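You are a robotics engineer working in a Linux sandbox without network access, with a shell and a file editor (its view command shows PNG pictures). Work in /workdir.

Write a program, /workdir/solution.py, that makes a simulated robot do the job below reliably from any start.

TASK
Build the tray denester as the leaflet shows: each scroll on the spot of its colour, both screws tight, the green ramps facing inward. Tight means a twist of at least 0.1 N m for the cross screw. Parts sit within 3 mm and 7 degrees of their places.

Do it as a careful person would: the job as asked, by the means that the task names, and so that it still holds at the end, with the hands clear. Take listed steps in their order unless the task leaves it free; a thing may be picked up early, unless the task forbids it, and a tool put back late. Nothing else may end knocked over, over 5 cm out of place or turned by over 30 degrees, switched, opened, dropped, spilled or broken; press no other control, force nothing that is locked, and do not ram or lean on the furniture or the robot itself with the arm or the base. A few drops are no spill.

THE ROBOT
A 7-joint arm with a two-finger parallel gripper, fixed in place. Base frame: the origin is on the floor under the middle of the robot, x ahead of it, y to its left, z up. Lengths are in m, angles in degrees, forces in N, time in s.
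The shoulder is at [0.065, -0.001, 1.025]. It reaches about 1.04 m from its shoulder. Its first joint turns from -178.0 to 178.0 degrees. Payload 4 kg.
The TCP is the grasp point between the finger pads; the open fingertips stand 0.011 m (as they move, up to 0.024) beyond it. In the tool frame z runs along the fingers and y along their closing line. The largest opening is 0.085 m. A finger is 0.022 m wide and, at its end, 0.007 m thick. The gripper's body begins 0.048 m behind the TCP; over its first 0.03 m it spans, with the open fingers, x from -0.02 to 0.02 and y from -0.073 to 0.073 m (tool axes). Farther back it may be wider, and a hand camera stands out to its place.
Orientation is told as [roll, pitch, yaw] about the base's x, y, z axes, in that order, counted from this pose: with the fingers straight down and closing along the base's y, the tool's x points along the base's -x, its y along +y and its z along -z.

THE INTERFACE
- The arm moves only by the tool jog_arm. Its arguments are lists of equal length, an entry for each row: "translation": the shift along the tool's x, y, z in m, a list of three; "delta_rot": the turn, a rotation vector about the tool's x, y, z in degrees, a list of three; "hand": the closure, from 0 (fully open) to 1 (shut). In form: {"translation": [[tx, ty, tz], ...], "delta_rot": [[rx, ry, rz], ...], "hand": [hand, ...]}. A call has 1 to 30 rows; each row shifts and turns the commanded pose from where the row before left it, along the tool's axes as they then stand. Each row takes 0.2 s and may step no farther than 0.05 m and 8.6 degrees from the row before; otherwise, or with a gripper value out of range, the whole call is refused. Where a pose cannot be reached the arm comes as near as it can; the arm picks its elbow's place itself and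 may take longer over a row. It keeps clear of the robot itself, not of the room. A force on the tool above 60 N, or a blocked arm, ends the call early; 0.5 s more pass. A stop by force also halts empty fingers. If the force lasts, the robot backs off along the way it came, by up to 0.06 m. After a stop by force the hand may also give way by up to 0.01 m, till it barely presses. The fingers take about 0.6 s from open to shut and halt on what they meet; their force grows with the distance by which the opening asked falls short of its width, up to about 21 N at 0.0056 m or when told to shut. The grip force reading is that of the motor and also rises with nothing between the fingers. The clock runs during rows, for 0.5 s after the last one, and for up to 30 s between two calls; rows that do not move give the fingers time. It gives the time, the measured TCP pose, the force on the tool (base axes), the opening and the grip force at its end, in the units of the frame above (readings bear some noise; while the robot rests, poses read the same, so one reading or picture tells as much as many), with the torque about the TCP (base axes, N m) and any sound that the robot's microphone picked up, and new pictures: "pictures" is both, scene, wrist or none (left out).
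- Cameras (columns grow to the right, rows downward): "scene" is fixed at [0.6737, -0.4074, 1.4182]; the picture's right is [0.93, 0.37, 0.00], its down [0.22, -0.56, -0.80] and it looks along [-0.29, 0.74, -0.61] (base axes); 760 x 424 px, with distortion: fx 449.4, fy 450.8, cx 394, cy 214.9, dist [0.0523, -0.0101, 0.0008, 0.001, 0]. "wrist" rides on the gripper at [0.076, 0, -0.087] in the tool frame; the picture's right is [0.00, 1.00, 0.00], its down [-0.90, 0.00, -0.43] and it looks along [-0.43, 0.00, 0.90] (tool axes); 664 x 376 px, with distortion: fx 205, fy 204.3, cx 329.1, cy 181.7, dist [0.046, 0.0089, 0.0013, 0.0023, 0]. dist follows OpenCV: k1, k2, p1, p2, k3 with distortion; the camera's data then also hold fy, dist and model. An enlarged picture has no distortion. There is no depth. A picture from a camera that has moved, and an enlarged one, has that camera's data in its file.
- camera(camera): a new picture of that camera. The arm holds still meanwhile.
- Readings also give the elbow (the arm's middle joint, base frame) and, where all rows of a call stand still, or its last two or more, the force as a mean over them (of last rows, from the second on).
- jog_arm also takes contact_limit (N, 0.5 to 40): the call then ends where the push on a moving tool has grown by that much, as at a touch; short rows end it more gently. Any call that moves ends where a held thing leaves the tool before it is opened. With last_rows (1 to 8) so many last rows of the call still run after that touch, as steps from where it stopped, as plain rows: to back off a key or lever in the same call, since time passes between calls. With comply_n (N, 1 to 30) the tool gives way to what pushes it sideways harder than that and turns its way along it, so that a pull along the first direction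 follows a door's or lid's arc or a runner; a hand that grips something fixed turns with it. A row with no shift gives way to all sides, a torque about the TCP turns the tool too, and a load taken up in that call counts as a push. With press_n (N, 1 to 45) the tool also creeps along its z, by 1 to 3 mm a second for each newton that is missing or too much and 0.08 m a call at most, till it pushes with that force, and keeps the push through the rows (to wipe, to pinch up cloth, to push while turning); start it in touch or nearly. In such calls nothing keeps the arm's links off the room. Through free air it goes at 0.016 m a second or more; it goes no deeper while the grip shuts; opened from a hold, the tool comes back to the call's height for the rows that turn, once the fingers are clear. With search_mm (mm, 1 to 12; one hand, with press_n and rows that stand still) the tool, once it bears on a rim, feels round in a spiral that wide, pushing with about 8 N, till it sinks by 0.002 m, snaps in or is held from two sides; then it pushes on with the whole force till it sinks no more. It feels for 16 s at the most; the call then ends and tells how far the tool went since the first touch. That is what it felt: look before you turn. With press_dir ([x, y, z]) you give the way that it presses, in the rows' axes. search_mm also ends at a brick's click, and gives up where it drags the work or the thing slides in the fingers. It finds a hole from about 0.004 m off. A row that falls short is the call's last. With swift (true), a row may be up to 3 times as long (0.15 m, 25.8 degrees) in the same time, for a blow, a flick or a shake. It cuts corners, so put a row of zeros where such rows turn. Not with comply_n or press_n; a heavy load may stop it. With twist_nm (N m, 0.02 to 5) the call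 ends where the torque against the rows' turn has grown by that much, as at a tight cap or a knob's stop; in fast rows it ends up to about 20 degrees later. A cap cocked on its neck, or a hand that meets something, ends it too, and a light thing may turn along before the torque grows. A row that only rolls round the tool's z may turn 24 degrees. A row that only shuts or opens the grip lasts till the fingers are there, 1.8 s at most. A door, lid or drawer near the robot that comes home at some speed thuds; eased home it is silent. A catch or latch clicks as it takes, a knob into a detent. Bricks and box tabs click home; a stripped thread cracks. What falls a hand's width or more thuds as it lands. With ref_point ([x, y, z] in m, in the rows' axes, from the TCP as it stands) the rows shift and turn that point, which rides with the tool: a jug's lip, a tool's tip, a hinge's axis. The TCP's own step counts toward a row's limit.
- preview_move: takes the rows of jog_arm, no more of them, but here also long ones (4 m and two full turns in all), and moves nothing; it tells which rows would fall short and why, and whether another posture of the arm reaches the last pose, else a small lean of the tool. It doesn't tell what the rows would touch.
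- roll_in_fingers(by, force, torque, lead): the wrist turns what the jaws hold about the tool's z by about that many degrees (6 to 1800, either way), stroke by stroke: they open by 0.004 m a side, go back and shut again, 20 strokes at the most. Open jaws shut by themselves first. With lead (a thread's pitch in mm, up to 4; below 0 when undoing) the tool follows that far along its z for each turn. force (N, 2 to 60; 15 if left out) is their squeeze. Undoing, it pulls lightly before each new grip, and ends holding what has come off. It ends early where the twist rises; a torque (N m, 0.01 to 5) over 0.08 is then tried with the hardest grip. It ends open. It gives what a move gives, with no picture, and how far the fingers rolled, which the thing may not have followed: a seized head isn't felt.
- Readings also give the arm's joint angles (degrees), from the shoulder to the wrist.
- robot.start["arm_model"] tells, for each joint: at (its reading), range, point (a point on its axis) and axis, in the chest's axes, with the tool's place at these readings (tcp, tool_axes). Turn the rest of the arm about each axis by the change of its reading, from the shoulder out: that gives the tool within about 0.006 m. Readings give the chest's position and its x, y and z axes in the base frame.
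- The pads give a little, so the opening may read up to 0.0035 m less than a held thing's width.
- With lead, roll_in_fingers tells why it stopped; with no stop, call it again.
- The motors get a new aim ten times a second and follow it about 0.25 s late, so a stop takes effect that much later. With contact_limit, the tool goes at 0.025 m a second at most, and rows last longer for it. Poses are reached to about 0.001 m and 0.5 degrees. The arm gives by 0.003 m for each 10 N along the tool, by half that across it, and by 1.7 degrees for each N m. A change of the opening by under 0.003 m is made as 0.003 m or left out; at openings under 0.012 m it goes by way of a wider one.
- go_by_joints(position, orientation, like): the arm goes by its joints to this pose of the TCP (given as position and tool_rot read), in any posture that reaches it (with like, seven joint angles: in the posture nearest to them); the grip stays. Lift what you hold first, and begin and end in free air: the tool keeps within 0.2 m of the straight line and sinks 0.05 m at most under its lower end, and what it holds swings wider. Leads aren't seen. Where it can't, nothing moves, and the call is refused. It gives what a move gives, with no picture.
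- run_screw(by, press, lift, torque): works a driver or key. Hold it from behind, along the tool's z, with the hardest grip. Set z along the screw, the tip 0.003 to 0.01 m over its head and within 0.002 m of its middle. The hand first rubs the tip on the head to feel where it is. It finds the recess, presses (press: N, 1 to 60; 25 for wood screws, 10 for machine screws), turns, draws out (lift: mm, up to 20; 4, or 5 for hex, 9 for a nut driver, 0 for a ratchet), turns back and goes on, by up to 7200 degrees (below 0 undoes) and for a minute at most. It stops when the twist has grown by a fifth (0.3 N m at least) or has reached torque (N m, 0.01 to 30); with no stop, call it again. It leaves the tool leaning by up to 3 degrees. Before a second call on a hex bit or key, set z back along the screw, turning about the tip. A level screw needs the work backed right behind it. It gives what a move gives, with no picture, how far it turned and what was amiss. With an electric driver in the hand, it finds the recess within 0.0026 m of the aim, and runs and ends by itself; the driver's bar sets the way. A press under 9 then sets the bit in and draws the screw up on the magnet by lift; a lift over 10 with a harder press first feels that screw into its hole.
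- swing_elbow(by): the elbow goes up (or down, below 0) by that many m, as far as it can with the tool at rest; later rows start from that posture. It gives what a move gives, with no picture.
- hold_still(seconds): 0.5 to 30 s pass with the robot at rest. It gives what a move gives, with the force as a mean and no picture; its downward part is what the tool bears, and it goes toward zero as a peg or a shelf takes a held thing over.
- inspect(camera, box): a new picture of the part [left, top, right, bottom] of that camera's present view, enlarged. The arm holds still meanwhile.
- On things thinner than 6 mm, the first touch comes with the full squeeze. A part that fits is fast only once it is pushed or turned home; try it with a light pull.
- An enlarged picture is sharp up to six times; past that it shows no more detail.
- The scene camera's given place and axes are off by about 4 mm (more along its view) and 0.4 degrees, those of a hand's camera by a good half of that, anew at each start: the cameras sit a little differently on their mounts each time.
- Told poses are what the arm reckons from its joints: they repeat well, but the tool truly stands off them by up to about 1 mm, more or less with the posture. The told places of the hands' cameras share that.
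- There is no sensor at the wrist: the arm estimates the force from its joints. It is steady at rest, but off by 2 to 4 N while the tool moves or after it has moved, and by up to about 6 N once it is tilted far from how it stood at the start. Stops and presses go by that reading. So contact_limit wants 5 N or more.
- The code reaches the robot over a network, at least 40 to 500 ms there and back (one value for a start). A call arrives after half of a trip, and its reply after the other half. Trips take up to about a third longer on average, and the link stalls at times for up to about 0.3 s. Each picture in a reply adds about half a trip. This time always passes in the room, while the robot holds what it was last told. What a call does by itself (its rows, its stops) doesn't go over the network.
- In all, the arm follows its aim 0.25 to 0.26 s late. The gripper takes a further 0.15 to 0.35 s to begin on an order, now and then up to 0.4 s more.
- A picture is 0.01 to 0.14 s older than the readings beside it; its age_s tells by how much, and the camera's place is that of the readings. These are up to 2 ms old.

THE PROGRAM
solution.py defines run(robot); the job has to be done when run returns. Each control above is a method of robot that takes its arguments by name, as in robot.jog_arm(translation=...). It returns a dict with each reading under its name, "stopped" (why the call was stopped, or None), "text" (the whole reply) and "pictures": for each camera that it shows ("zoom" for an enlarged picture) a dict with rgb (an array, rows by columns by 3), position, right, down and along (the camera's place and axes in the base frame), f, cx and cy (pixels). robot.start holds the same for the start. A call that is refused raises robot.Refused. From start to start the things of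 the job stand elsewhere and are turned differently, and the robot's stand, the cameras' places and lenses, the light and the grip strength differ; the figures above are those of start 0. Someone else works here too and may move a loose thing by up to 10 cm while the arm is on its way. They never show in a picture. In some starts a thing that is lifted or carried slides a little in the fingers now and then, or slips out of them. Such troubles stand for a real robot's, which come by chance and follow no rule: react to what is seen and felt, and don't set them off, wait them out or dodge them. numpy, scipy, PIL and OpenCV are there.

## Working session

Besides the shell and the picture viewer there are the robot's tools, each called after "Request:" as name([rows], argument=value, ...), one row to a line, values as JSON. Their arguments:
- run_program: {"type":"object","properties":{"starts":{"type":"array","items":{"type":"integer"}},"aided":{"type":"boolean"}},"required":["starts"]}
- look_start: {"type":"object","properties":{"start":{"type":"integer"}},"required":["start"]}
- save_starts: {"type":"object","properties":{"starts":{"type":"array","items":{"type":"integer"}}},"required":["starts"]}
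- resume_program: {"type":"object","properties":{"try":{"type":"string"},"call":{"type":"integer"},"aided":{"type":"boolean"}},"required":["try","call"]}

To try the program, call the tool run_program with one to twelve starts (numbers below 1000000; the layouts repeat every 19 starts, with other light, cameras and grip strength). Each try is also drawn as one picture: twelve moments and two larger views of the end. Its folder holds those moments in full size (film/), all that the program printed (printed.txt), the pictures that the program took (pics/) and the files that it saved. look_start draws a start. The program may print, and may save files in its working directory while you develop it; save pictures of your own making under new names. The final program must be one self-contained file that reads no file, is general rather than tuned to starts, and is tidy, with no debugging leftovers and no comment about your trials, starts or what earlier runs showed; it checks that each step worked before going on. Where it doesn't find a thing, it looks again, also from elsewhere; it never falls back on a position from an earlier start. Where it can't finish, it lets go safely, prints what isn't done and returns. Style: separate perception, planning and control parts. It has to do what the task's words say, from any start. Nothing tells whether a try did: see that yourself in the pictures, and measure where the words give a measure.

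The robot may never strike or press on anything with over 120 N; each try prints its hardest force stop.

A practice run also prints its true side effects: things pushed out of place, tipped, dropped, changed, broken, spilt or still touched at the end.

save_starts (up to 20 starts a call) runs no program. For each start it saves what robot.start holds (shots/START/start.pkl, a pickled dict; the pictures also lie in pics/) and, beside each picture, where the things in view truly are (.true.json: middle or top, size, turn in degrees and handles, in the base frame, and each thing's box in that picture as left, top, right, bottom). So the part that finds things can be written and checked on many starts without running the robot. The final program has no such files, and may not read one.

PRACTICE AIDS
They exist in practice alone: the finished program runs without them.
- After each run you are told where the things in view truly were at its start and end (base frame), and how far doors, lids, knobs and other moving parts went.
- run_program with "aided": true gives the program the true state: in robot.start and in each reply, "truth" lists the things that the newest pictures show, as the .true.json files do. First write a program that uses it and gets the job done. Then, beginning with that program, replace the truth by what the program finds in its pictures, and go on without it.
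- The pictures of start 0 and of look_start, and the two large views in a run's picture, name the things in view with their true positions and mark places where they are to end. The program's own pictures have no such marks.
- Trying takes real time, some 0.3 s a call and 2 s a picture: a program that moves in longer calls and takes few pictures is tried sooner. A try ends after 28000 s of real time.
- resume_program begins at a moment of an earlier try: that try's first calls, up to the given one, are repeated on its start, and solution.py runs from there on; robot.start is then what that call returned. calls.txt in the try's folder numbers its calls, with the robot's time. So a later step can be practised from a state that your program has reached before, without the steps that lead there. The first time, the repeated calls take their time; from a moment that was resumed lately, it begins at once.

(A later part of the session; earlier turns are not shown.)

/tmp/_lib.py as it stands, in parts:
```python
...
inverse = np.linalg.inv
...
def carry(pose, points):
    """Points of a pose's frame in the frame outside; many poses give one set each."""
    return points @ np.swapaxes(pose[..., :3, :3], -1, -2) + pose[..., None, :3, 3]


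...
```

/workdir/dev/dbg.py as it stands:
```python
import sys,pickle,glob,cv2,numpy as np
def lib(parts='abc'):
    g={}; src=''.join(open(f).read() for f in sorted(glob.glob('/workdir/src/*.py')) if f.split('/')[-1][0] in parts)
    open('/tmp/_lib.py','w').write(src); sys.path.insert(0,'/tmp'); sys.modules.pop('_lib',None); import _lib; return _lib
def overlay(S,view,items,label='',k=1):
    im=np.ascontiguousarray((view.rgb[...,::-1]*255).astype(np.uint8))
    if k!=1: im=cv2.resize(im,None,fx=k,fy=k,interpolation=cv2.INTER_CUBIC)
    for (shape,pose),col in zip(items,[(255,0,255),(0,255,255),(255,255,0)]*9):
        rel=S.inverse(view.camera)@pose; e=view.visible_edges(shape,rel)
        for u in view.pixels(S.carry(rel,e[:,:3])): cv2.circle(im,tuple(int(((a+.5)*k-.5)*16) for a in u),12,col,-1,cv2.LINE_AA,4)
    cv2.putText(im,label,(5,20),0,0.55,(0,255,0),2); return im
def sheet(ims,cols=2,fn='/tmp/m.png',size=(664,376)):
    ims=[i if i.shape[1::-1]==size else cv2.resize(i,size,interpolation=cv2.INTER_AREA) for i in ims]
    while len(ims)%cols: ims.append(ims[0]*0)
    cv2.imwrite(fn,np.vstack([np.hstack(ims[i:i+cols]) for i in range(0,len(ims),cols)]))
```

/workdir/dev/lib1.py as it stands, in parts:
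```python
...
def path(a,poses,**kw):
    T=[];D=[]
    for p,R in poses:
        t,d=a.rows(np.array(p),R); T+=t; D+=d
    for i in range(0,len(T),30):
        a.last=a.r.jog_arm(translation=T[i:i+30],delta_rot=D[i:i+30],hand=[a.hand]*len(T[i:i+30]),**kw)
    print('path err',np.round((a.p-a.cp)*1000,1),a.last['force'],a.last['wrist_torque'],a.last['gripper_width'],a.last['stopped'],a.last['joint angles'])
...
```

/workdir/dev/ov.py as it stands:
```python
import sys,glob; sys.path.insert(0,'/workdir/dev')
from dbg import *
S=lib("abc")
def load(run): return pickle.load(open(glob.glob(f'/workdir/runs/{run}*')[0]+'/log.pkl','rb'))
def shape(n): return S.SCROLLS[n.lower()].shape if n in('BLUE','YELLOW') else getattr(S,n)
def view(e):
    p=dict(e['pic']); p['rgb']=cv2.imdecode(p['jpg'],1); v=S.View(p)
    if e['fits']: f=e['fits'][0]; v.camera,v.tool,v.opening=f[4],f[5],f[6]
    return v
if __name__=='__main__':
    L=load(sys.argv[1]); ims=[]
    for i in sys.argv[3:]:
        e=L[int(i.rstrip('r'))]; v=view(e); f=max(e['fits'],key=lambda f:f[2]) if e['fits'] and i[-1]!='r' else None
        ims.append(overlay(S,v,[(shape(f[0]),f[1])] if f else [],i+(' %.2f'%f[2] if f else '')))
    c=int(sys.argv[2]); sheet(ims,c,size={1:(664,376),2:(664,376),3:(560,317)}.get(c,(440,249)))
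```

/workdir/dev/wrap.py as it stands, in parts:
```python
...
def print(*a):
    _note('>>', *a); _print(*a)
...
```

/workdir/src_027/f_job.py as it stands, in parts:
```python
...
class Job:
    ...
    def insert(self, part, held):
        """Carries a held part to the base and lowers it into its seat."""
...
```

Request:
run_program(starts=[20,21,26,28,30,32,33,35,36,37], aided=true)

```text
start 20: the program ran to its end; ended at 3992 s after 1017 calls; force stops 0; side effects: none; picture: runs/030_start20/film.png
truly, at the start (base frame, m): blue scroll middle [0.486, 0.501, 0.784], turned -86.0 degrees; blue scroll middle [0.499, 0.304, 0.784], turned -86.0 degrees; yellow scroll middle [0.49, 0.435, 0.784], turned -86.0 degrees; yellow scroll middle [0.494, 0.37, 0.784], turned -86.0 degrees; guide rod middle [0.556, 0.506, 0.813], turned -86.0 degrees; guide rod middle [0.56, 0.44, 0.813], turned -86.0 degrees; guide rod middle [0.564, 0.374, 0.813], turned -86.0 degrees; guide rod middle [0.569, 0.308, 0.813], turned -86.0 degrees; bearing bar middle [0.523, -0.224, 0.772], turned -87.0 degrees; end guide middle [0.597, -0.314, 0.795], turned -87.0 degrees; bearing bar middle [0.53, -0.362, 0.772], turned -87.0 degrees; end guide middle [0.601, -0.384, 0.795], turned -87.0 degrees; top frame middle [0.753, 0.371, 0.757], turned -105.0 degrees; cross screw middle [0.591, -0.19, 0.771], turned -87.0 degrees; cross screw middle [0.594, -0.245, 0.771], turned -87.0 degrees; parts board middle [0.561, -0.291, 0.758], turned -87.0 degrees
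truly, at the end (base frame, m): blue scroll middle [0.59, 0.101, 0.794], turned -90.0 degrees; blue scroll middle [0.718, 0.021, 0.794], turned -90.0 degrees; yellow scroll middle [0.591, 0.02, 0.794], turned -92.0 degrees; yellow scroll middle [0.719, 0.101, 0.794], turned -90.0 degrees; guide rod middle [0.601, 0.14, 0.84], turned -105.0 degrees; guide rod middle [0.601, -0.02, 0.841], turned -90.0 degrees; guide rod middle [0.709, 0.14, 0.841], turned -90.0 degrees; guide rod middle [0.709, -0.02, 0.841], turned -90.0 degrees; bearing bar middle [0.719, 0.061, 0.81], turned 89.0 degrees; end guide middle [0.655, 0.14, 0.805], turned 90.0 degrees; bearing bar middle [0.591, 0.06, 0.81], turned 89.0 degrees; end guide middle [0.655, -0.02, 0.805], turned -90.0 degrees; top frame middle [0.655, 0.06, 0.899], turned -90.0 degrees; cross screw middle [0.719, 0.06, 0.809], turned -120.0 degrees; cross screw middle [0.591, 0.06, 0.809], turned 12.0 degrees; leaflet middle [0.918, 0.01, 0.873], turned -90.0 degrees
The yellow scroll: let go for practice.
The driver: it has slipped from the fingers.
The driver: it can't go back to its holder as it is held.
The driver: it can't go back to its holder as it is held.
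The driver: the fingers didn't close on it.
The guide rod: let go for practice.
The guide rod: it doesn't show in its seat.
The guide rod: the fingers can't get at it.
real 6140 s, robot 3992 s, placed 15, pictures 265

start 21: the program ran to its end; ended at 4980 s after 1251 calls; force stops 0; side effects: none; picture: runs/030_start21/film.png
truly, at the start (base frame, m): blue scroll middle [0.027, 0.59, 0.784], turned -44.0 degrees; blue scroll middle [0.169, 0.452, 0.784], turned -44.0 degrees; yellow scroll middle [0.074, 0.544, 0.784], turned -44.0 degrees; yellow scroll middle [0.121, 0.498, 0.784], turned -44.0 degrees; guide rod middle [0.075, 0.64, 0.813], turned -44.0 degrees; guide rod middle [0.123, 0.594, 0.813], turned -44.0 degrees; guide rod middle [0.17, 0.548, 0.813], turned -44.0 degrees; guide rod middle [0.217, 0.502, 0.813], turned -44.0 degrees; bearing bar middle [0.496, 0.123, 0.772], turned -44.0 degrees; end guide middle [0.612, 0.108, 0.795], turned -44.0 degrees; bearing bar middle [0.594, 0.027, 0.772], turned -44.0 degrees; end guide middle [0.662, 0.059, 0.795], turned -44.0 degrees; top frame middle [0.317, 0.626, 0.757], turned -50.0 degrees; cross screw middle [0.523, 0.195, 0.771], turned -44.0 degrees; cross screw middle [0.562, 0.157, 0.771], turned -44.0 degrees; parts board middle [0.122, 0.546, 0.75], turned -44.0 degrees
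truly, at the end (base frame, m): blue scroll middle [0.382, 0.383, 0.794], turned -44.0 degrees; blue scroll middle [0.53, 0.417, 0.794], turned -45.0 degrees; yellow scroll middle [0.439, 0.326, 0.794], turned -49.0 degrees; yellow scroll middle [0.473, 0.473, 0.794], turned -47.0 degrees; guide rod middle [0.17, 0.548, 0.813], turned -44.0 degrees; guide rod middle [0.217, 0.502, 0.813], turned -44.0 degrees; bearing bar middle [0.501, 0.446, 0.81], turned 135.0 degrees; end guide middle [0.612, 0.108, 0.795], turned -44.0 degrees; bearing bar middle [0.41, 0.354, 0.81], turned 135.0 degrees; end guide middle [0.662, 0.059, 0.795], turned -44.0 degrees; top frame middle [0.317, 0.626, 0.757], turned -50.0 degrees; cross screw middle [0.539, 0.185, 0.764], turned 6.0 degrees; parts board middle [0.122, 0.546, 0.75], turned -44.0 degrees; parts board middle [0.57, 0.1, 0.758], turned -44.0 degrees; hoop rest middle [0.317, 0.626, 0.746], turned -50.0 degrees
The blue scroll: it isn't where it was.
The yellow scroll: let go for practice.
The yellow scroll: let go for practice.
The blue scroll: let go for practice.
The blue scroll: a move was cut short: stopped in row 3: the held thing left the tool; the commanded pose is now the measured one.
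The cross screw: let go for practice.
The cross screw: the fingers can't get at it.
The cross screw: the fingers can't get at it.
The cross screw: the fingers can't get at it.
The cross screw: the fingers can't get at it.
The cross screw: the fingers can't get at it.
The cross screw: the fingers didn't close on it.
Not finished: the cross screw wasn't found. Not in place: cross screw, end guide, end guide, guide rod, guide rod, guide rod, guide rod, top frame. Screws not tight: 2.
real 6668 s, robot 4980 s, placed 7, pictures 460

start 26: the program ran to its end; ended at 1786 s after 688 calls; force stops 0; side effects: none; picture: runs/030_start26/film.png
truly, at the start (base frame, m): blue scroll middle [0.086, 0.487, 0.784], turned -44.0 degrees; blue scroll middle [0.23, 0.351, 0.784], turned -44.0 degrees; yellow scroll middle [0.134, 0.442, 0.784], turned -44.0 degrees; yellow scroll middle [0.182, 0.396, 0.784], turned -44.0 degrees; guide rod middle [0.135, 0.538, 0.813], turned -44.0 degrees; guide rod middle [0.182, 0.493, 0.813], turned -44.0 degrees; guide rod middle [0.23, 0.447, 0.813], turned -44.0 degrees; guide rod middle [0.278, 0.402, 0.813], turned -44.0 degrees; bearing bar middle [0.561, 0.049, 0.772], turned -50.0 degrees; end guide middle [0.675, 0.023, 0.795], turned -50.0 degrees; bearing bar middle [0.65, -0.056, 0.772], turned -50.0 degrees; end guide middle [0.721, -0.031, 0.795], turned -50.0 degrees; top frame middle [0.299, 0.615, 0.757], turned -27.0 degrees; cross screw middle [0.594, 0.118, 0.771], turned -50.0 degrees; cross screw middle [0.63, 0.076, 0.771], turned -50.0 degrees; cross screwdriver middle [0.671, 0.188, 0.755], turned 119.0 degrees
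truly, at the end (base frame, m): blue scroll middle [0.383, 0.312, 0.794], turned -45.0 degrees; blue scroll middle [0.53, 0.346, 0.794], turned -45.0 degrees; yellow scroll middle [0.439, 0.255, 0.794], turned -45.0 degrees; yellow scroll middle [0.473, 0.403, 0.794], turned -45.0 degrees; guide rod middle [0.361, 0.347, 0.841], turned -45.0 degrees; guide rod middle [0.474, 0.234, 0.841], turned -50.0 degrees; guide rod middle [0.438, 0.424, 0.841], turned -45.0 degrees; guide rod middle [0.551, 0.31, 0.841], turned -45.0 degrees; bearing bar middle [0.501, 0.374, 0.81], turned -45.0 degrees; end guide middle [0.399, 0.385, 0.805], turned 135.0 degrees; bearing bar middle [0.412, 0.284, 0.81], turned -46.0 degrees; end guide middle [0.513, 0.273, 0.805], turned -45.0 degrees; top frame middle [0.456, 0.329, 0.899], turned 135.0 degrees; cross screw middle [0.411, 0.284, 0.809], turned 153.0 degrees; leaflet middle [0.707, 0.504, 0.873], turned -30.0 degrees; cross screwdriver middle [0.673, 0.187, 0.748], turned 124.0 degrees
The blue scroll: it has slipped from the fingers.
The driver: let go for practice.
The end guide: let go for practice.
The top frame: let go for practice.
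real 2853 s, robot 1786 s, placed 15, pictures 144

start 28: the program ran to its end; ended at 2810 s after 735 calls; force stops 0; side effects: none; picture: runs/030_start28/film.png
truly, at the start (base frame, m): blue scroll middle [0.089, 0.509, 0.784], turned -53.0 degrees; blue scroll middle [0.207, 0.35, 0.784], turned -53.0 degrees; yellow scroll middle [0.128, 0.456, 0.784], turned -53.0 degrees; yellow scroll middle [0.168, 0.403, 0.784], turned -53.0 degrees; guide rod middle [0.145, 0.551, 0.813], turned -53.0 degrees; guide rod middle [0.184, 0.498, 0.813], turned -53.0 degrees; guide rod middle [0.224, 0.445, 0.813], turned -53.0 degrees; guide rod middle [0.263, 0.392, 0.813], turned -53.0 degrees; bearing bar middle [0.523, 0.028, 0.772], turned -43.0 degrees; end guide middle [0.64, 0.015, 0.795], turned -43.0 degrees; bearing bar middle [0.624, -0.066, 0.772], turned -43.0 degrees; end guide middle [0.691, -0.033, 0.795], turned -43.0 degrees; top frame middle [0.347, 0.642, 0.757], turned -76.0 degrees; parts board middle [0.176, 0.451, 0.75], turned -53.0 degrees; hoop rest middle [0.347, 0.642, 0.746], turned -76.0 degrees
truly, at the end (base frame, m): blue scroll middle [0.383, 0.312, 0.794], turned -44.0 degrees; blue scroll middle [0.529, 0.345, 0.794], turned -45.0 degrees; yellow scroll middle [0.439, 0.255, 0.794], turned -46.0 degrees; yellow scroll middle [0.473, 0.402, 0.794], turned -44.0 degrees; guide rod middle [0.145, 0.551, 0.813], turned -53.0 degrees; guide rod middle [0.184, 0.498, 0.813], turned -53.0 degrees; guide rod middle [0.224, 0.445, 0.813], turned -53.0 degrees; guide rod middle [0.263, 0.392, 0.813], turned -53.0 degrees; bearing bar middle [0.5, 0.374, 0.81], turned -46.0 degrees; end guide middle [0.457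, 0.335, 0.76], turned 25.0 degrees; bearing bar middle [0.411, 0.283, 0.81], turned -46.0 degrees; end guide middle [0.691, -0.033, 0.795], turned -43.0 degrees; top frame middle [0.347, 0.642, 0.757], turned -76.0 degrees; cross screw middle [0.501, 0.374, 0.809], turned 153.0 degrees; cross screw middle [0.411, 0.284, 0.809], turned 151.0 degrees; parts board middle [0.176, 0.451, 0.75], turned -53.0 degrees
The blue scroll: let go for practice.
The yellow scroll: let go for practice.
The blue scroll: let go for practice.
The bearing bar: let go for practice.
The bearing bar: let go for practice.
The end guide: let go for practice.
Not finished: the end guide gave too much trouble. Not in place: end guide, end guide, guide rod, guide rod, guide rod, guide rod, top frame. Screws not tight: 0.
real 4852 s, robot 2810 s, placed 8, pictures 188

start 30: the program ran to its end; ended at 2946 s after 818 calls; force stops 0; side effects: none; picture: runs/030_start30/film.png
truly, at the start (base frame, m): blue scroll middle [0.133, 0.593, 0.784], turned -52.0 degrees; blue scroll middle [0.255, 0.436, 0.784], turned -52.0 degrees; yellow scroll middle [0.174, 0.541, 0.784], turned -52.0 degrees; yellow scroll middle [0.214, 0.488, 0.784], turned -52.0 degrees; guide rod middle [0.188, 0.636, 0.813], turned -52.0 degrees; guide rod middle [0.229, 0.583, 0.813], turned -52.0 degrees; guide rod middle [0.269, 0.531, 0.813], turned -52.0 degrees; guide rod middle [0.31, 0.479, 0.813], turned -52.0 degrees; bearing bar middle [0.611, 0.135, 0.772], turned -49.0 degrees; end guide middle [0.726, 0.111, 0.795], turned -49.0 degrees; bearing bar middle [0.703, 0.031, 0.772], turned -49.0 degrees; end guide middle [0.772, 0.058, 0.795], turned -49.0 degrees; top frame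 middle [0.484, 0.714, 0.757], turned -14.0 degrees; cross screw middle [0.643, 0.204, 0.771], turned -49.0 degrees; cross screw middle [0.68, 0.163, 0.771], turned -49.0 degrees; parts board middle [0.222, 0.536, 0.75], turned -52.0 degrees
truly, at the end (base frame, m): blue scroll middle [0.453, 0.383, 0.794], turned -45.0 degrees; blue scroll middle [0.6, 0.416, 0.794], turned -45.0 degrees; yellow scroll middle [0.509, 0.325, 0.794], turned -45.0 degrees; yellow scroll middle [0.545, 0.473, 0.794], turned -45.0 degrees; guide rod middle [0.188, 0.636, 0.813], turned -52.0 degrees; guide rod middle [0.229, 0.583, 0.813], turned -52.0 degrees; guide rod middle [0.269, 0.531, 0.813], turned -52.0 degrees; guide rod middle [0.31, 0.479, 0.813], turned -52.0 degrees; bearing bar middle [0.573, 0.444, 0.81], turned -47.0 degrees; end guide middle [0.471, 0.456, 0.805], turned 135.0 degrees; bearing bar middle [0.481, 0.354, 0.81], turned -47.0 degrees; end guide middle [0.721, 0.292, 0.76], turned -51.0 degrees; top frame middle [0.484, 0.714, 0.757], turned -14.0 degrees; cross screw middle [0.572, 0.445, 0.809], turned 99.0 degrees; cross screw middle [0.482, 0.354, 0.809], turned 141.0 degrees; parts board middle [0.683, 0.106, 0.758], turned -48.0 degrees
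The yellow scroll: let go for practice.
The yellow scroll: the arm doesn't get there.
The yellow scroll: the arm doesn't get there.
The yellow scroll: the fingers didn't close on it.
The end guide: let go for practice.
The end guide: the fingers can't get at it.
The end guide: the fingers can't get at it.
The end guide: the fingers can't get at it.
The end guide: the fingers can't get at it.
Not finished: the end guide wasn't found. Not in place: end guide, guide rod, guide rod, guide rod, guide rod, top frame. Screws not tight: 0.
real 5041 s, robot 2946 s, placed 9, pictures 203

start 32: the program ran to its end; ended at 2188 s after 467 calls; force stops 0; side effects: none; picture: runs/030_start32/film.png
truly, at the start (base frame, m): blue scroll middle [0.113, 0.544, 0.784], turned -44.0 degrees; blue scroll middle [0.255, 0.406, 0.784], turned -44.0 degrees; yellow scroll middle [0.16, 0.498, 0.784], turned -44.0 degrees; yellow scroll middle [0.208, 0.452, 0.784], turned -44.0 degrees; guide rod middle [0.162, 0.594, 0.813], turned -44.0 degrees; guide rod middle [0.209, 0.548, 0.813], turned -44.0 degrees; guide rod middle [0.256, 0.502, 0.813], turned -44.0 degrees; guide rod middle [0.304, 0.456, 0.813], turned -44.0 degrees; bearing bar middle [0.544, 0.095, 0.772], turned -50.0 degrees; end guide middle [0.658, 0.068, 0.795], turned -50.0 degrees; bearing bar middle [0.632, -0.011, 0.772], turned -50.0 degrees; end guide middle [0.703, 0.014, 0.795], turned -50.0 degrees; top frame middle [0.375, 0.627, 0.757], turned -44.0 degrees; cross screw middle [0.577, 0.163, 0.771], turned -50.0 degrees; cross screw middle [0.613, 0.121, 0.771], turned -50.0 degrees; cross screwdriver middle [0.695, 0.188, 0.755], turned 132.0 degrees
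truly, at the end (base frame, m): blue scroll middle [0.418, 0.348, 0.794], turned -45.0 degrees; blue scroll middle [0.565, 0.382, 0.794], turned -45.0 degrees; yellow scroll middle [0.474, 0.291, 0.794], turned -45.0 degrees; yellow scroll middle [0.508, 0.438, 0.794], turned -45.0 degrees; guide rod middle [0.162, 0.594, 0.813], turned -44.0 degrees; guide rod middle [0.209, 0.548, 0.813], turned -44.0 degrees; guide rod middle [0.256, 0.502, 0.813], turned -44.0 degrees; guide rod middle [0.304, 0.456, 0.813], turned -44.0 degrees; bearing bar middle [0.458, 0.358, 0.745], turned -82.0 degrees; end guide middle [0.658, 0.068, 0.795], turned -50.0 degrees; bearing bar middle [0.632, -0.011, 0.772], turned -50.0 degrees; end guide middle [0.703, 0.014, 0.795], turned -50.0 degrees; top frame middle [0.375, 0.627, 0.757], turned -44.0 degrees; cross screw middle [0.577, 0.163, 0.771], turned -50.0 degrees; cross screw middle [0.613, 0.121, 0.771], turned -50.0 degrees; hoop rest middle [0.375, 0.627, 0.746], turned -44.0 degrees
The bearing bar: let go for practice.
The bearing bar: the fingers can't get at it.
The bearing bar: the fingers can't get at it.
The bearing bar: the fingers can't get at it.
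The bearing bar: the fingers can't get at it.
The bearing bar: the fingers can't get at it.
The bearing bar: the fingers can't get at it.
The bearing bar: the fingers can't get at it.
The bearing bar: the fingers can't get at it.
The bearing bar: the fingers can't get at it.
Not finished: the bearing bar gave too much trouble. Not in place: bearing bar, bearing bar, cross screw, cross screw, end guide, end guide, guide rod, guide rod, guide rod, guide rod, top frame. Screws not tight: 2.
real 5604 s, robot 2188 s, placed 4, pictures 168

start 33: the program ran to its end; ended at 2036 s after 664 calls; force stops 0; side effects: none; picture: runs/030_start33/film.png
truly, at the start (base frame, m): blue scroll middle [0.012, 0.61, 0.784], turned -41.0 degrees; blue scroll middle [0.161, 0.48, 0.784], turned -41.0 degrees; yellow scroll middle [0.062, 0.567, 0.784], turned -41.0 degrees; yellow scroll middle [0.111, 0.523, 0.784], turned -41.0 degrees; guide rod middle [0.058, 0.663, 0.813], turned -41.0 degrees; guide rod middle [0.108, 0.619, 0.813], turned -41.0 degrees; guide rod middle [0.157, 0.576, 0.813], turned -41.0 degrees; guide rod middle [0.207, 0.532, 0.813], turned -41.0 degrees; bearing bar middle [0.498, 0.127, 0.772], turned -45.0 degrees; end guide middle [0.613, 0.109, 0.795], turned -45.0 degrees; bearing bar middle [0.595, 0.029, 0.772], turned -45.0 degrees; end guide middle [0.663, 0.06, 0.795], turned -45.0 degrees; top frame middle [0.258, 0.702, 0.757], turned -38.0 degrees; cross screw middle [0.525, 0.198, 0.771], turned -45.0 degrees; cross screwdriver middle [0.61, 0.237, 0.755], turned 134.0 degrees; leaflet middle [0.638, 0.59, 0.873], turned -49.0 degrees
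truly, at the end (base frame, m): blue scroll middle [0.347, 0.418, 0.794], turned -45.0 degrees; blue scroll middle [0.494, 0.452, 0.794], turned -45.0 degrees; yellow scroll middle [0.404, 0.362, 0.794], turned -44.0 degrees; yellow scroll middle [0.437, 0.509, 0.794], turned -45.0 degrees; guide rod middle [0.058, 0.663, 0.813], turned -41.0 degrees; guide rod middle [0.108, 0.619, 0.813], turned -41.0 degrees; guide rod middle [0.157, 0.576, 0.813], turned -41.0 degrees; guide rod middle [0.207, 0.532, 0.813], turned -41.0 degrees; bearing bar middle [0.465, 0.48, 0.81], turned 135.0 degrees; end guide middle [0.365, 0.492, 0.805], turned 135.0 degrees; bearing bar middle [0.375, 0.39, 0.81], turned 134.0 degrees; end guide middle [0.612, 0.111, 0.795], turned 137.0 degrees; top frame middle [0.258, 0.702, 0.757], turned -38.0 degrees; parts board middle [0.569, 0.104, 0.758], turned -45.0 degrees; cross screwdriver middle [0.62, 0.232, 0.755], turned 122.0 degrees
The yellow scroll: let go for practice.
The end guide: let go for practice.
The end guide: let go for practice.
The end guide: the fingers didn't close on it.
The end guide: the arm doesn't get there.
The end guide: the arm doesn't get there.
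The end guide: the arm doesn't get there.
The end guide: the arm doesn't get there.
Not finished: the end guide gave too much trouble. Not in place: end guide, guide rod, guide rod, guide rod, guide rod, top frame. Screws not tight: 0.
real 3223 s, robot 2036 s, placed 9, pictures 144

start 35: the program ran to its end; ended at 549 s after 162 calls; force stops 0; side effects: none; picture: runs/030_start35/film.png
truly, at the start (base frame, m): blue scroll middle [0.07, 0.64, 0.784], turned -39.0 degrees; blue scroll middle [0.225, 0.516, 0.784], turned -39.0 degrees; yellow scroll middle [0.122, 0.599, 0.784], turned -39.0 degrees; yellow scroll middle [0.173, 0.557, 0.784], turned -39.0 degrees; guide rod middle [0.114, 0.695, 0.813], turned -39.0 degrees; guide rod middle [0.166, 0.653, 0.813], turned -39.0 degrees; guide rod middle [0.217, 0.612, 0.813], turned -39.0 degrees; guide rod middle [0.268, 0.571, 0.813], turned -39.0 degrees; bearing bar middle [0.532, 0.188, 0.772], turned -49.0 degrees; end guide middle [0.647, 0.164, 0.795], turned -49.0 degrees; bearing bar middle [0.623, 0.085, 0.772], turned -49.0 degrees; end guide middle [0.693, 0.111, 0.795], turned -49.0 degrees; top frame middle [0.331, 0.761, 0.757], turned -28.0 degrees; cross screw middle [0.564, 0.258, 0.771], turned -49.0 degrees; cross screw middle [0.601, 0.216, 0.771], turned -49.0 degrees; parts board middle [0.604, 0.16, 0.758], turned -49.0 degrees
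truly, at the end (base frame, m): blue scroll middle [-0.101, 0.166, 0.064], turned -73.0 degrees; blue scroll middle [0.53, 0.488, 0.794], turned -44.0 degrees; yellow scroll middle [0.439, 0.397, 0.794], turned -44.0 degrees; yellow scroll middle [0.473, 0.544, 0.794], turned -45.0 degrees; guide rod middle [0.114, 0.695, 0.813], turned -39.0 degrees; guide rod middle [0.166, 0.653, 0.813], turned -39.0 degrees; guide rod middle [0.217, 0.612, 0.813], turned -39.0 degrees; guide rod middle [0.268, 0.571, 0.813], turned -39.0 degrees; bearing bar middle [0.532, 0.188, 0.772], turned -49.0 degrees; end guide middle [0.647, 0.164, 0.795], turned -49.0 degrees; bearing bar middle [0.623, 0.085, 0.772], turned -49.0 degrees; end guide middle [0.693, 0.111, 0.795], turned -49.0 degrees; top frame middle [0.331, 0.761, 0.757], turned -28.0 degrees; cross screw middle [0.564, 0.258, 0.771], turned -49.0 degrees; cross screw middle [0.601, 0.216, 0.771], turned -49.0 degrees; parts board middle [0.169, 0.605, 0.75], turned -39.0 degrees
The blue scroll: let go for practice.
Not finished: the blue scroll wasn't found. Not in place: blue scroll, bearing bar, bearing bar, cross screw, cross screw, end guide, end guide, guide rod, guide rod, guide rod, guide rod, top frame. Screws not tight: 2.
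real 1218 s, robot 549 s, placed 3, pictures 54

start 36: the program ran to its end; ended at 1751 s after 502 calls; force stops 0; side effects: none; picture: runs/030_start36/film.png
truly, at the start (base frame, m): blue scroll middle [0.083, 0.569, 0.784], turned -44.0 degrees; blue scroll middle [0.227, 0.432, 0.784], turned -44.0 degrees; yellow scroll middle [0.131, 0.523, 0.784], turned -44.0 degrees; yellow scroll middle [0.179, 0.478, 0.784], turned -44.0 degrees; guide rod middle [0.132, 0.619, 0.813], turned -44.0 degrees; guide rod middle [0.179, 0.574, 0.813], turned -44.0 degrees; guide rod middle [0.227, 0.528, 0.813], turned -44.0 degrees; guide rod middle [0.275, 0.483, 0.813], turned -44.0 degrees; bearing bar middle [0.559, 0.077, 0.772], turned -49.0 degrees; end guide middle [0.674, 0.051, 0.795], turned -49.0 degrees; bearing bar middle [0.649, -0.028, 0.772], turned -49.0 degrees; end guide middle [0.719, -0.002, 0.795], turned -49.0 degrees; top frame middle [0.397, 0.665, 0.757], turned -15.0 degrees; cross screw middle [0.592, 0.146, 0.771], turned -49.0 degrees; cross screw middle [0.628, 0.104, 0.771], turned -49.0 degrees; parts board middle [0.179, 0.526, 0.75], turned -44.0 degrees
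truly, at the end (base frame, m): blue scroll middle [0.418, 0.348, 0.794], turned -45.0 degrees; blue scroll middle [0.565, 0.381, 0.794], turned -44.0 degrees; yellow scroll middle [0.475, 0.291, 0.794], turned -45.0 degrees; yellow scroll middle [0.509, 0.437, 0.794], turned -47.0 degrees; guide rod middle [0.132, 0.619, 0.813], turned -44.0 degrees; guide rod middle [0.179, 0.574, 0.813], turned -44.0 degrees; guide rod middle [0.227, 0.528, 0.813], turned -44.0 degrees; guide rod middle [0.275, 0.483, 0.813], turned -44.0 degrees; bearing bar middle [0.537, 0.409, 0.81], turned -45.0 degrees; end guide middle [0.674, 0.051, 0.795], turned -49.0 degrees; bearing bar middle [0.447, 0.319, 0.81], turned -45.0 degrees; end guide middle [0.719, -0.002, 0.795], turned -49.0 degrees; top frame middle [0.397, 0.665, 0.757], turned -15.0 degrees; cross screw middle [0.6, 0.152, 0.764], turned -10.0 degrees; parts board middle [0.631, 0.047, 0.758], turned -49.0 degrees; cross screwdriver middle [0.732, 0.133, 0.755], turned 133.0 degrees
The blue scroll: let go for practice.
The yellow scroll: it isn't where it was.
The cross screw: let go for practice.
Not finished: the cross screw wasn't found. Not in place: cross screw, end guide, end guide, guide rod, guide rod, guide rod, guide rod, top frame. Screws not tight: 2.
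real 2824 s, robot 1750 s, placed 7, pictures 167

start 37: the program ran to its end; ended at 3896 s after 966 calls; force stops 0; side effects: none; picture: runs/030_start37/film.png
truly, at the start (base frame, m): blue scroll middle [0.095, 0.636, 0.784], turned -51.0 degrees; blue scroll middle [0.22, 0.483, 0.784], turned -51.0 degrees; yellow scroll middle [0.136, 0.585, 0.784], turned -51.0 degrees; yellow scroll middle [0.178, 0.534, 0.784], turned -51.0 degrees; guide rod middle [0.149, 0.68, 0.813], turned -51.0 degrees; guide rod middle [0.191, 0.629, 0.813], turned -51.0 degrees; guide rod middle [0.232, 0.578, 0.813], turned -51.0 degrees; guide rod middle [0.274, 0.527, 0.813], turned -51.0 degrees; bearing bar middle [0.576, 0.137, 0.772], turned -33.0 degrees; end guide middle [0.693, 0.144, 0.795], turned -33.0 degrees; bearing bar middle [0.691, 0.061, 0.772], turned -33.0 degrees; end guide middle [0.751, 0.105, 0.795], turned -33.0 degrees; top frame middle [0.335, 0.728, 0.757], turned -56.0 degrees; cross screw middle [0.588, 0.212, 0.771], turned -33.0 degrees; cross screw middle [0.634, 0.182, 0.771], turned -33.0 degrees; parts board middle [0.184, 0.581, 0.75], turned -51.0 degrees
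truly, at the end (base frame, m): blue scroll middle [0.418, 0.418, 0.794], turned -45.0 degrees; blue scroll middle [0.565, 0.452, 0.794], turned -45.0 degrees; yellow scroll middle [0.474, 0.362, 0.794], turned -45.0 degrees; yellow scroll middle [0.508, 0.508, 0.794], turned -46.0 degrees; guide rod middle [0.191, 0.629, 0.813], turned -51.0 degrees; guide rod middle [0.232, 0.578, 0.813], turned -51.0 degrees; guide rod middle [0.274, 0.527, 0.813], turned -51.0 degrees; bearing bar middle [0.536, 0.48, 0.81], turned 135.0 degrees; end guide middle [0.693, 0.144, 0.795], turned -34.0 degrees; bearing bar middle [0.446, 0.39, 0.81], turned 135.0 degrees; end guide middle [0.751, 0.106, 0.795], turned -34.0 degrees; top frame middle [0.335, 0.728, 0.757], turned -56.0 degrees; cross screw middle [0.634, 0.183, 0.771], turned -34.0 degrees; parts board middle [0.653, 0.129, 0.758], turned -34.0 degrees; cross screwdriver middle [0.774, 0.285, 0.755], turned 139.0 degrees; leaflet middle [0.768, 0.534, 0.873], turned -52.0 degrees
The yellow scroll: let go for practice.
The bearing bar: let go for practice.
The cross screw: let go for practice.
The cross screw: the fingers can't get at it.
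The cross screw: the fingers can't get at it.
Not finished: the cross screw wasn't found. Not in place: cross screw, cross screw, end guide, end guide, guide rod, guide rod, guide rod, guide rod, top frame. Screws not tight: 2.
real 5586 s, robot 3896 s, placed 6, pictures 349
```

```bash
cd /workdir; cat > dev/tr.py <<'E'
import sys,re
for run in sys.argv[2:]:
    print('#####',run); L=open(f'/workdir/runs/{run}/log.txt').read().split('\n'); blocks=[]
    for l in L:
        if l.startswith('=='): blocks.append([l])
        elif blocks: blocks[-1].append(l)
    for b in blocks:
        if sys.argv[1]!='all' and sys.argv[1] not in b[0]: continue
        ev=[l for l in b if re.match(r'\s+(DROP|REC|PLAN)|>>',l)]
        if not ev: continue
        print(b[0]); out=[]
        for l in b[1:]:
            if re.match(r'\s+REC',l):
                m=re.match(r'\s+REC .*? pic (\d+) (r\d+) ?(.*)',l); f=m[3].split(' ; ')[0]
                f=re.sub(r' ax\[.*?, .*?, (.*?)\]',r' z\1',f).replace(', ',',')
                out.append(f'p{m[1]}{m[2]} {f}')
            elif re.match(r'\s+(DROP|PLAN)',l): out.append(re.sub(r'(blue|yellow|cross|bearing|end|guide|top) \w+ |base-rel ','',l.strip()).replace(', ',','))
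            elif l.startswith('>>'): out.append('!!'+l.split(': ')[1][:28] if ': ' in l else l)
            elif 'feel<lower_into' in l: out.append('in')
            elif 'feel<drag' in l: out.append('drag')
            elif 'feel<set_down' in l: out.append('set')
        print('   ',' | '.join(out)[:1500])
E
python dev/tr.py scroll 030_start{20,21,26,28,30,33,35,36,37}
```

```text
##### 030_start20
== PART 2 yellow scroll call 61
    DROP [-203,-177,36] | !!let go for practice. | p29r135 0.86 [466,239,763] z1.0 off1 | p32r34 0.90 [466,240,764] z1.0 off1 | in
##### 030_start21
== PART 0 blue scroll call 24
    !!it isn't where it was. | p23r135 0.87 [184,478,785] z1.0 off1 | p26r34 0.92 [184,478,784] z1.0 off0 | PLAN home w35/49 lean18 [-247,-137,-9,0,-1,-1] | set | p31r135 0.91 [167,451,784] z1.0 off1 | p34r34 0.95 [167,452,784] z1.0 off1 | in
== PART 1 yellow scroll call 112
    DROP [-162,-163,37] | !!let go for practice. | p44r135 0.87 [239,409,763] z1.0 off2 | p47r34 0.91 [240,408,764] z1.0 off1 | in
== PART 2 yellow scroll call 161
    DROP [-201,-181,37] | !!let go for practice. | p57r135 0.87 [218,376,763] z1.0 off1 | p60r34 0.91 [217,376,763] z1.0 off1 | in
== PART 3 blue scroll call 209
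    DROP [-352,-185,36] | !!let go for practice. | !!a move was cut short | p70r135 0.87 [93,493,784] z1.0 off1 | p73r34 0.93 [92,493,784] z1.0 off1 | in
##### 030_start26
== PART 3 blue scroll call 77
    !!it has slipped from the fing | p32r135 0.87 [204,353,784] z1.0 off1 | p35r34 0.91 [205,353,784] z1.0 off1 | in
##### 030_start28
== PART 0 blue scroll call 24
    DROP [-128,-176,36] | !!let go for practice. | p22r135 0.87 [259,289,765] z1.0 off1 | p25r34 0.91 [260,288,764] z1.0 off1 | in
== PART 2 yellow scroll call 103
    DROP [-322,-142,43] | !!let go for practice. | p39r135 0.89 [128,457,783] z1.0 off1 | p42r34 0.92 [129,457,784] z1.0 off1 | in
== PART 3 blue scroll call 152
    DROP [-358,-148,55] | !!let go for practice. | p52r135 0.86 [108,467,785] z1.0 off1 | p55r34 0.92 [108,468,783] z1.0 off1 | in
##### 030_start30
== PART 1 yellow scroll call 42
    DROP [-74,-41,62] | !!let go for practice. | p24r135 0.76 [500,418,760] z-0.63 off2 | p27r34 0.74 [512,414,772] z0.75 off16 | PLAN home w35/49 lean18 [-35,-8,-16,-38,22,-65] | set | p32r135 0.64 [214,486,798] z0.99 off14 | p35r34 0.79 [215,487,799] z0.99 off15 | !!the arm doesn't get there. | set | p42r135 0.80 [215,488,797] z0.99 off13 | p45r34 0.79 [213,488,798] z1.0 off14 | !!the arm doesn't get there. | set | p52r135 0.74 [246,480,780] z-0.0 off2 | p55r34 0.77 [247,480,779] z-0.04 off1 | PLAN home w35/48 lean45 [-234,-129,10,25,-90,24] | set | p60r135 0.87 [216,487,785] z1.0 off1 | p63r34 0.92 [216,487,785] z1.0 off1 | !!the fingers didn't close on  | p69r135 0.80 [274,459,786] z1.0 off3 | p72r34 0.90 [274,458,785] z1.0 off1 | PLAN home w35/48 lean27 [-220,-137,-9,1,1,148] | set | p77r135 0.88 [215,488,784] z1.0 off1 | p80r34 0.93 [214,488,785] z1.0 off1 | in
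##### 030_start33
== PART 2 yellow scroll call 59
    DROP [-32,-105,74] | !!let go for practice. | p28r135 0.77 [304,334,768] z0.77 off2 | p31r34 0.81 [304,335,771] z0.74 off2 | PLAN home w35/49 lean0 [-12,-137,-16,42,0,4] | set | p36r135 0.90 [61,568,784] z1.0 off1 | p39r34 0.89 [62,568,784] z1.0 off1 | in
##### 030_start35
== PART 3 blue scroll call 83
    DROP [-196,-160,35] | !!let go for practice. | p33r135  | p36r135 0.00 [454,567,826] z0.99 off44 | p39r135 0.00 [240,562,858] z0.22 off242 | p42r135 0.23 [394,445,796] z0.9 off66 | p45r135 -0.15 [-80,326,856] z0.16 off527 | p48r135 0.40 [373,445,788] z0.84 off82 | p51r34  | !!the blue scroll wasn't found
##### 030_start36
== PART 0 blue scroll call 24
    DROP [-236,-138,36] | !!let go for practice. | p20r135 0.84 [227,405,784] z1.0 off1 | p23r34 0.85 [227,405,784] z1.0 off0 | in
== PART 1 yellow scroll call 82
    !!it isn't where it was. | p34r135 0.81 [237,455,785] z1.0 off1 | p37r34 0.86 [237,455,784] z1.0 off1 | PLAN home w35/49 lean27 [-245,-115,-10,2,0,6] | set | p42r135 0.87 [179,477,784] z1.0 off1 | p45r34 0.88 [179,477,784] z1.0 off1 | in
##### 030_start37
== PART 1 yellow scroll call 42
    DROP [-291,-152,36] | !!let go for practice. | p24r135 0.84 [176,508,784] z1.0 off1 | p27r34 0.88 [175,509,784] z1.0 off1 | in
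```

```bash
cd /workdir; for k in bar driver "end guide" rod frame; do python dev/tr.py "$k" 030_start{20,21,26,28,30,32,33,35,36,37} | awk '/^#####/{h=$0;next}{if(h){print h;h=""}print substr($0,1,1150)}'; done
```

```text
##### 030_start28
== PART 4 bearing bar call 200
    DROP [194,-164,20] | !!let go for practice. | p65r135 0.96 [469,85,760] z0.96 off1 | p68r42 0.97 [470,85,759] z0.96 off1 | PLAN home w22/35 lean9 [183,-162,-16,0,-17,0] | set | p73r135 0.98 [523,28,772] z1.0 off1 | p76r42 0.99 [523,27,772] z1.0 off1 | in
== PART 5 bearing bar call 280
    DROP [143,-120,24] | !!let go for practice. | p86r135 0.96 [463,160,744] z1.0 off1 | p89r42 0.96 [464,161,745] z1.0 off1 | in
##### 030_start32
== PART 4 bearing bar call 95
    DROP [20,62,70] | !!let go for practice. | p38r135 0.44 [461,335,772] z0.17 off36 | p41r42 0.36 [429,304,791] z0.03 off77 | p44r135 0.61 [650,510,768] z0.1 off246 | p47r42 0.56 [632,526,782] z-0.37 off244 | PLAN none [-15,218,14,112,-8,3] | !!the fingers can't get at it. | p52r135 0.55 [645,511,761] z-0.35 off242 | p55r42 0.57 [644,512,775] z0.15 off244 | PLAN none [3,208,5,-5,-116,-135] | !!the fingers can't get at it. | p60r135 0.58 [647,509,761] z-0.36 off243 | p63r42 0.59 [640,521,760] z0.39 off245 | PLAN none [-7,212,-11,1,98,148] | !!the fingers can't get at it. | p68r135 0.61 [652,507,757] z0.4 off245 | p71r42 0.56 [645,514,778] z-0.36 off245 | PLAN none [2,219,10,111,-2,-2] | !!the fingers can't get at it. | p76r135 0.60 [619,538,767] z-0.38 off242 | p79r42 0.64 [645,512,773] z0.1 off244 | PLAN none [4,208,3,-3,115,126] | !!the fingers can't get at it. | p84r135 0.56 [633,527,761] z-0.38 off244 | p87r42 0.66 [648,512,776] z-0.39 off247 | PLAN none [6,220,8,113,-2,-1] | !!the fingers can't get at it. | p92r135 0.61 [645,516,756] z0.41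 off245 | p95r42 0.63 [645,513,779] z-0.37 off246 | p98r42 0.43 [594,398,770] z-0.17 off1
##### 030_start37
== PART 4 bearing bar call 142
    DROP [135,10,45] | !!let go for practice. | p46r135 0.93 [606,340,745] z0.99 off2 | p49r42 0.90 [606,340,745] z1.0 off2 | in
##### 030_start20
== PART 15 driver call 208
    !!it has slipped from the fing | p62r140 0.81 [703,-219,750] z0.05 off5 | p65r62 0.79 [703,-220,751] z0.04 off5 | !!it can't go back to its hold | !!it can't go back to its hold | p79r140 0.81 [658,131,791] z0.45 off5 | p82r62 0.81 [658,131,791] z0.44 off4 | PLAN driver home w32/45 lean21 [20,-1,-24,-1,-64,-2] | !!the fingers didn't close on  | p87r140 0.82 [658,131,792] z0.45 off4 | p90r62 0.82 [658,131,791] z0.45 off4 | PLAN driver home w32/45 lean21 [20,-1,-25,-1,-63,-2] | set | p95r140 0.82 [729,-274,751] z0.07 off4 | p98r62 0.80 [729,-274,750] z0.05 off5
##### 030_start26
== PART 15 driver call 204
    DROP driver [5,-58,108] | !!let go for practice. | p69r140 0.80 [292,279,762] z0.19 off5 | p72r62 0.78 [292,279,762] z0.2 off4 | PLAN driver home w32/45 lean13 [10,-191,-28,-16,-77,-20] | set | p77r140 0.81 [671,188,752] z0.07 off4 | p80r62 0.81 [671,188,752] z0.05 off4
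##### 030_start26
== PART 8 end guide call 437
    DROP [270,-41,55] | !!let go for practice. | p87r140 0.85 [663,142,761] z0.56 off2 | p90r36 0.87 [662,141,762] z0.55 off1 | PLAN home w40/55 lean18 [273,-14,-26,-41,44,64] | in | in | in | in
##### 030_start28
== PART 8 end guide call 505
    DROP [86,-18,63] | !!let go for practice. | p118r140 0.83 [454,332,761] z0.02 off1 | p121r36 0.80 [454,333,759] z0.02 off1 | PLAN none [26,-10,-11,-77,-54,55] | drag | p126r140 0.79 [455,332,762] z0.01 off2 | p129r36 0.77 [456,333,760] z0.01 off1 | PLAN none [27,-9,-11,-77,-54,55] | drag | p134r140 0.79 [458,331,760] z0.03 off1 | p137r36 0.79 [458,331,760] z0.01 off1 | PLAN none [30,-8,-11,-77,-54,55] | drag | p142r140 0.80 [457,332,761] z-0.0 off2 | p145r36 0.79 [458,332,760] z0.01 off1 | PLAN none [29,-8,-11,-77,-54,54] | drag | p150r140 0.80 [457,332,759] z0.02 off1 | p153r36 0.80 [457,332,759] z0.01 off1 | PLAN none [29,-7,-11,-78,-54,56] | drag | p158r140 0.78 [456,336,760] z0.01 off1 | p161r36 0.76 [456,336,761] z0.01 off1 | PLAN none [25,-6,-10,-77,-54,54] | drag | p166r140 0.79 [457,334,762] z0.02 off2 | p169r36 0.78 [457,334,759] z0.02 off1 | PLAN none [27,-7,-12,-77,-54,56] | drag | p174r140 0.80 [458,334,760] z0.02 off2 | p177r36 0.80 [457,334,761] z0.01 off2 | PLAN none [28,-6,-10,-77,-55,56] | drag | p182r140 0.77 [458,333,761] z-0.03 off2 | p185r36 0.80 [457,334,759] z0.02 off1 | PLAN none [27,-6,-12,-77,-53,56] | 
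##### 030_start30
== PART 9 end guide call 604
    DROP [226,-30,54] | !!let go for practice. | p129r140 0.76 [721,292,760] z-0.02 off1 | p132r36 0.79 [721,292,760] z0.01 off0 | PLAN none [210,29,-10,-89,5,-5] | !!the fingers can't get at it. | p137r140 0.76 [720,291,761] z-0.03 off1 | p140r36 0.78 [721,292,760] z-0.02 off1 | PLAN none [210,28,-9,-91,5,-3] | !!the fingers can't get at it. | p145r140 0.78 [721,291,760] z-0.02 off1 | p148r36 0.78 [720,292,759] z-0.02 off1 | PLAN none [209,28,-10,-91,6,-3] | !!the fingers can't get at it. | p153r140 0.76 [721,292,761] z-0.01 off1 | p156r36 0.77 [720,292,760] z-0.01 off1 | p159r140 -0.15 [1049,429,865] z0.99 off370 | p162r140 0.00 [802,615,844] z-0.24 off343 | p165r140 0.26 [736,266,805] z-0.62 off55 | p168r140 -0.03 [575,349,799] z0.94 off149 | p171r140 -0.15 [556,200,828] z-0.07 off201 | p174r140 -0.10 [646,291,850] z0.45 off117 | PLAN none [210,28,-10,-91,5,-3] | !!the fingers can't get at it. | p179r140 0.75 [720,292,761] z-0.02 off1 | p182r36 0.80 [721,292,761] z-0.01 off1 | p185r140 -0.15 [1049,429,865] z0.99 off371 | p188r140 0.04 [663,550,818] z0.03 off214 | p191r140 0.29 [738,270,794] z-0.44 off44 | p194r140  | p197r140 -0.
##### 030_start33
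== PART 8 end guide call 376
    DROP [136,-41,57] | !!let go for practice. | p80r140 0.84 [594,310,752] z0.04 off0 | p83r36 0.91 [594,310,751] z-0.01 off1 | PLAN home w40/54 lean36 [178,29,-19,-121,-8,-120] | in | in
== PART 9 end guide call 440
    DROP [293,-79,54] | !!let go for practice. | p95r140 0.60 [534,279,759] z0.05 off6 | p98r36 0.58 [536,278,760] z0.04 off4 | PLAN lay w24/38 lean0 [203,-60,-12,-88,-10,19] | !!the fingers didn't close on  | p103r140 0.59 [535,278,758] z0.11 off4 | p106r36 0.67 [537,278,763] z0.13 off4 | PLAN lay w24/39 lean0 [190,-61,-11,-16,-116,-133] | set | p111r140 0.86 [62,566,780] z0.01 off1 | p114r36 0.86 [62,566,778] z0.01 off2 | PLAN home w24/37 lean54 [-320,-142,8,82,-43,-44] | in | !!the arm doesn't get there. | p122r140 0.94 [661,61,795] z1.0 off1 | p125r36 0.95 [661,61,795] z1.0 off1 | !!the arm doesn't get there. | in | !!the arm doesn't get there. | p135r140 0.94 [612,110,795] z1.0 off1 | p138r36 0.96 [612,110,795] z1.0 off1 | !!the arm doesn't get there. | in | !!the end guide gave too much 
##### 030_start20
== PART 13 guide rod call 585
    DROP [-416,-96,82] | !!let go for practice. | p125r135 0.55 [681,372,758] z0.08 off151 | p128r48 0.35 [679,368,763] z-0.01 off149 | p131r48 0.38 [679,370,760] z0.07 off150 | p134r135 0.47 [598,465,758] z-0.07 off77 | p137r48 0.42 [588,456,760] z-0.02 off67 | p140r135 0.52 [518,542,757] z-0.0 off127 | p143r48 0.48 [515,539,754] z-0.15 off127 | p146r135 0.42 [718,379,764] z0.01 off179 | p149r48 0.37 [683,391,760] z0.01 off145 | p152r135 0.46 [459,460,762] z-0.03 off112 | p155r48 0.33 [448,468,764] z0.31 off123 | p158r48 0.36 [437,429,739] z0.01 off140 | p161r135 0.39 [643,173,756] z0.21 off112 | p164r48 0.33 [661,173,766] z0.04 off94 | p167r135 0.43 [452,390,759] z-0.0 off125 | p170r48 0.41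 [424,399,739] z0.0 off155 | p173r48 0.44 [424,380,740] z-0.02 off160 | PLAN none [-476,-208,-5,-74,-77,-63] | drag | p178r135 0.43 [450,482,771] z0.19 off123 | p181r48 0.33 [445,488,759] z-0.04 off135 | p184r48 0.51 [517,542,767] z-0.42 off123 | p187r135 0.44 [537,682,752] z0.04 off256 | p190r48 0.53 [504,714,742] z-0.05 off293 | p193r48 0.34 [476,714,745] z-0.06 off299 | p196r135 0.51 [501,712,746] z-0.06 off292 | p199r48 0.40 [495,720,746] z-
##### 030_start26
== PART 14 top frame call 610
    DROP [-114,67,165] | !!let go for practice. | p127r140 0.85 [420,458,804] z0.82 off3 | p130r66 0.69 [419,455,799] z0.86 off3 | PLAN home w24/37 lean18 [-113,59,21,-31,19,114] | set | p135r140 0.97 [299,616,759] z1.0 off2 | p138r66 0.97 [299,616,758] z1.0 off2 | in
```

```bash
cd /workdir; python dev/tr.py screw 030_start{21,36,37} | cut -c1-700; python - <<'E'
import sys; sys.path.insert(0,'/workdir/dev')
from ov import *
for r,k in (('030_start21','screw'),('030_start36','screw'),('030_start37','screw'),('030_start20','rod')):
    L=load(r); i=[i for i,e in enumerate(L) if 'rec' in e and k in e['rec']['kind']][0]
    e=L[i]; base=e['rec']['state'][0]
    T={(t['name'],tuple(t['centre'])):t for e2 in L[i-2:i+25] for t in (e2['truth'] or []) if k in t['name'] and 'driver' not in t['name']}
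    print(r,i,np.round(e['rec']['point']),[(np.round(np.array(c)*1000).tolist(),np.round(S.carry(S.inverse(base),np.array([c])*1000)[0]).tolist(),t['size'],t['yaw']) for (n,c),t in T.items()])
E
```

```text
##### 030_start21
== PART 7 cross screw call 313
    DROP [232,-97,32] | !!let go for practice. | p95r90 0.73 [561,158,768] z0.98 off35 | p98r25 0.62 [562,158,767] z0.98 off36 | PLAN none [245,-94,-12,8,7,-1] | drag | p103r90 0.69 [563,156,769] z0.98 off38 | p106r25 0.58 [563,157,767] z0.99 off37 | PLAN none [249,-94,-13,7,-4,-31] | !!the fingers can't get at it. | p111r90 0.69 [562,158,769] z0.98 off35 | p114r25 0.60 [562,158,768] z0.99 off36 | p117r25 0.55 [539,186,763] z0.23 off1 | p120r90 0.33 [734,261,752] z-0.14 off9 | p123r90 0.39 [594,370,746] z0.38 off137 | p126r25 0.32 [594,372,745] z-0.01 off136 | p129r25 0.34 [546,378,805] z0.48 off81 | p132r90 0.42 [660,47,827] z-0.18 off194 | p135r25 0.28 [653,34,826] z-0.25 off199 | p138r25 
##### 030_start36
== PART 7 cross screw call 248
    DROP [266,-87,32] | !!let go for practice. | p75r90 0.38 [601,152,764] z0.16 off1 | p78r25 0.38 [601,151,763] z0.19 off2 | p81r25 0.30 [555,99,766] z0.03 off70 | p84r90 0.34 [720,134,751] z-0.2 off12 | p87r90 0.37 [581,375,822] z-0.35 off56 | p90r25 0.34 [566,378,822] z0.34 off44 | p93r90 0.57 [629,102,767] z0.99 off58 | p96r25 0.47 [627,103,769] z0.99 off56 | p99r25 0.29 [645,-6,766] z-0.03 off165 | p102r90 0.37 [486,287,828] z0.78 off133 | p105r25 0.31 [478,288,825] z0.34 off135 | p108r25 0.25 [553,312,787] z-0.27 off101 | p111r90 0.30 [505,93,763] z-0.36 off112 | p114r90 0.31 [532,79,777] z0.32 off100 | PLAN none [279,-91,-11,-9,0,-51] | drag | p119r90 0.62 [628,103,768] z0.99 off57 |
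##### 030_start37
== PART 6 cross screw call 208
    DROP [83,44,71] | !!let go for practice. | p63r90 0.64 [534,481,805] z0.99 off-1 | p66r25 0.40 [537,482,806] z0.97 off-1 | p69r25 0.30 [485,363,817] z-0.08 off-1 | p72r90 0.43 [643,582,824] z0.59 off-1 | p75r25 0.34 [643,566,791] z0.21 off-1 | p78r25 0.38 [655,573,813] z-0.4 off-1 | p81r90 0.47 [497,512,815] z-0.0 off-1 | p84r25 0.32 [505,511,827] z0.56 off-1 | p87r25 0.35 [465,541,770] z-0.34 off-1 | p90r90 0.44 [757,421,773] z-0.41 off-1 | p93r25 0.37 [756,421,773] z-0.28 off-1 | p96r25 0.33 [778,394,772] z-0.18 off-1 | p99r90 0.42 [501,511,820] z0.67 off-1 | p102r25 0.33 [506,512,827] z0.61 off-1 | p105r25 0.31 [414,420,821] z0.75 off-1 | p108r90 0.61 [587,214,767] z0.99 off-1 | p111r
030_start21 97 [522. 199. 770.] [([501.0, 445.0, 812.0], [-0.0, 64.0, 42.0], [0.011, 0.011, 0.02], -160.0), ([539.0, 185.0, 764.0], [211.0, -93.0, -6.0], [0.011, 0.011, 0.02], 6.0)]
030_start36 77 [590. 149. 770.] [([537.0, 409.0, 812.0], [-0.0, 64.0, 42.0], [0.011, 0.011, 0.02], -179.0), ([600.0, 152.0, 764.0], [226.0, -74.0, -6.0], [0.011, 0.011, 0.02], -10.0)]
030_start37 65 [565. 442. 770.] []
030_start20 127 [564. 433. 770.] [([555.0, 434.0, 814.0], [-374.0, -99.0, 44.0], [0.012, 0.012, 0.141], -98.0), ([601.0, -20.0, 840.0], [80.0, -54.0, 70.0], [0.012, 0.012, 0.141], -90.0), ([709.0, 140.0, 840.0], [-79.0, 54.0, 70.0], [0.012, 0.012, 0.141], -90.0), ([709.0, -20.0, 840.0], [81.0, 54.0, 70.0], [0.012, 0.012, 0.141], -90.0)]
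```

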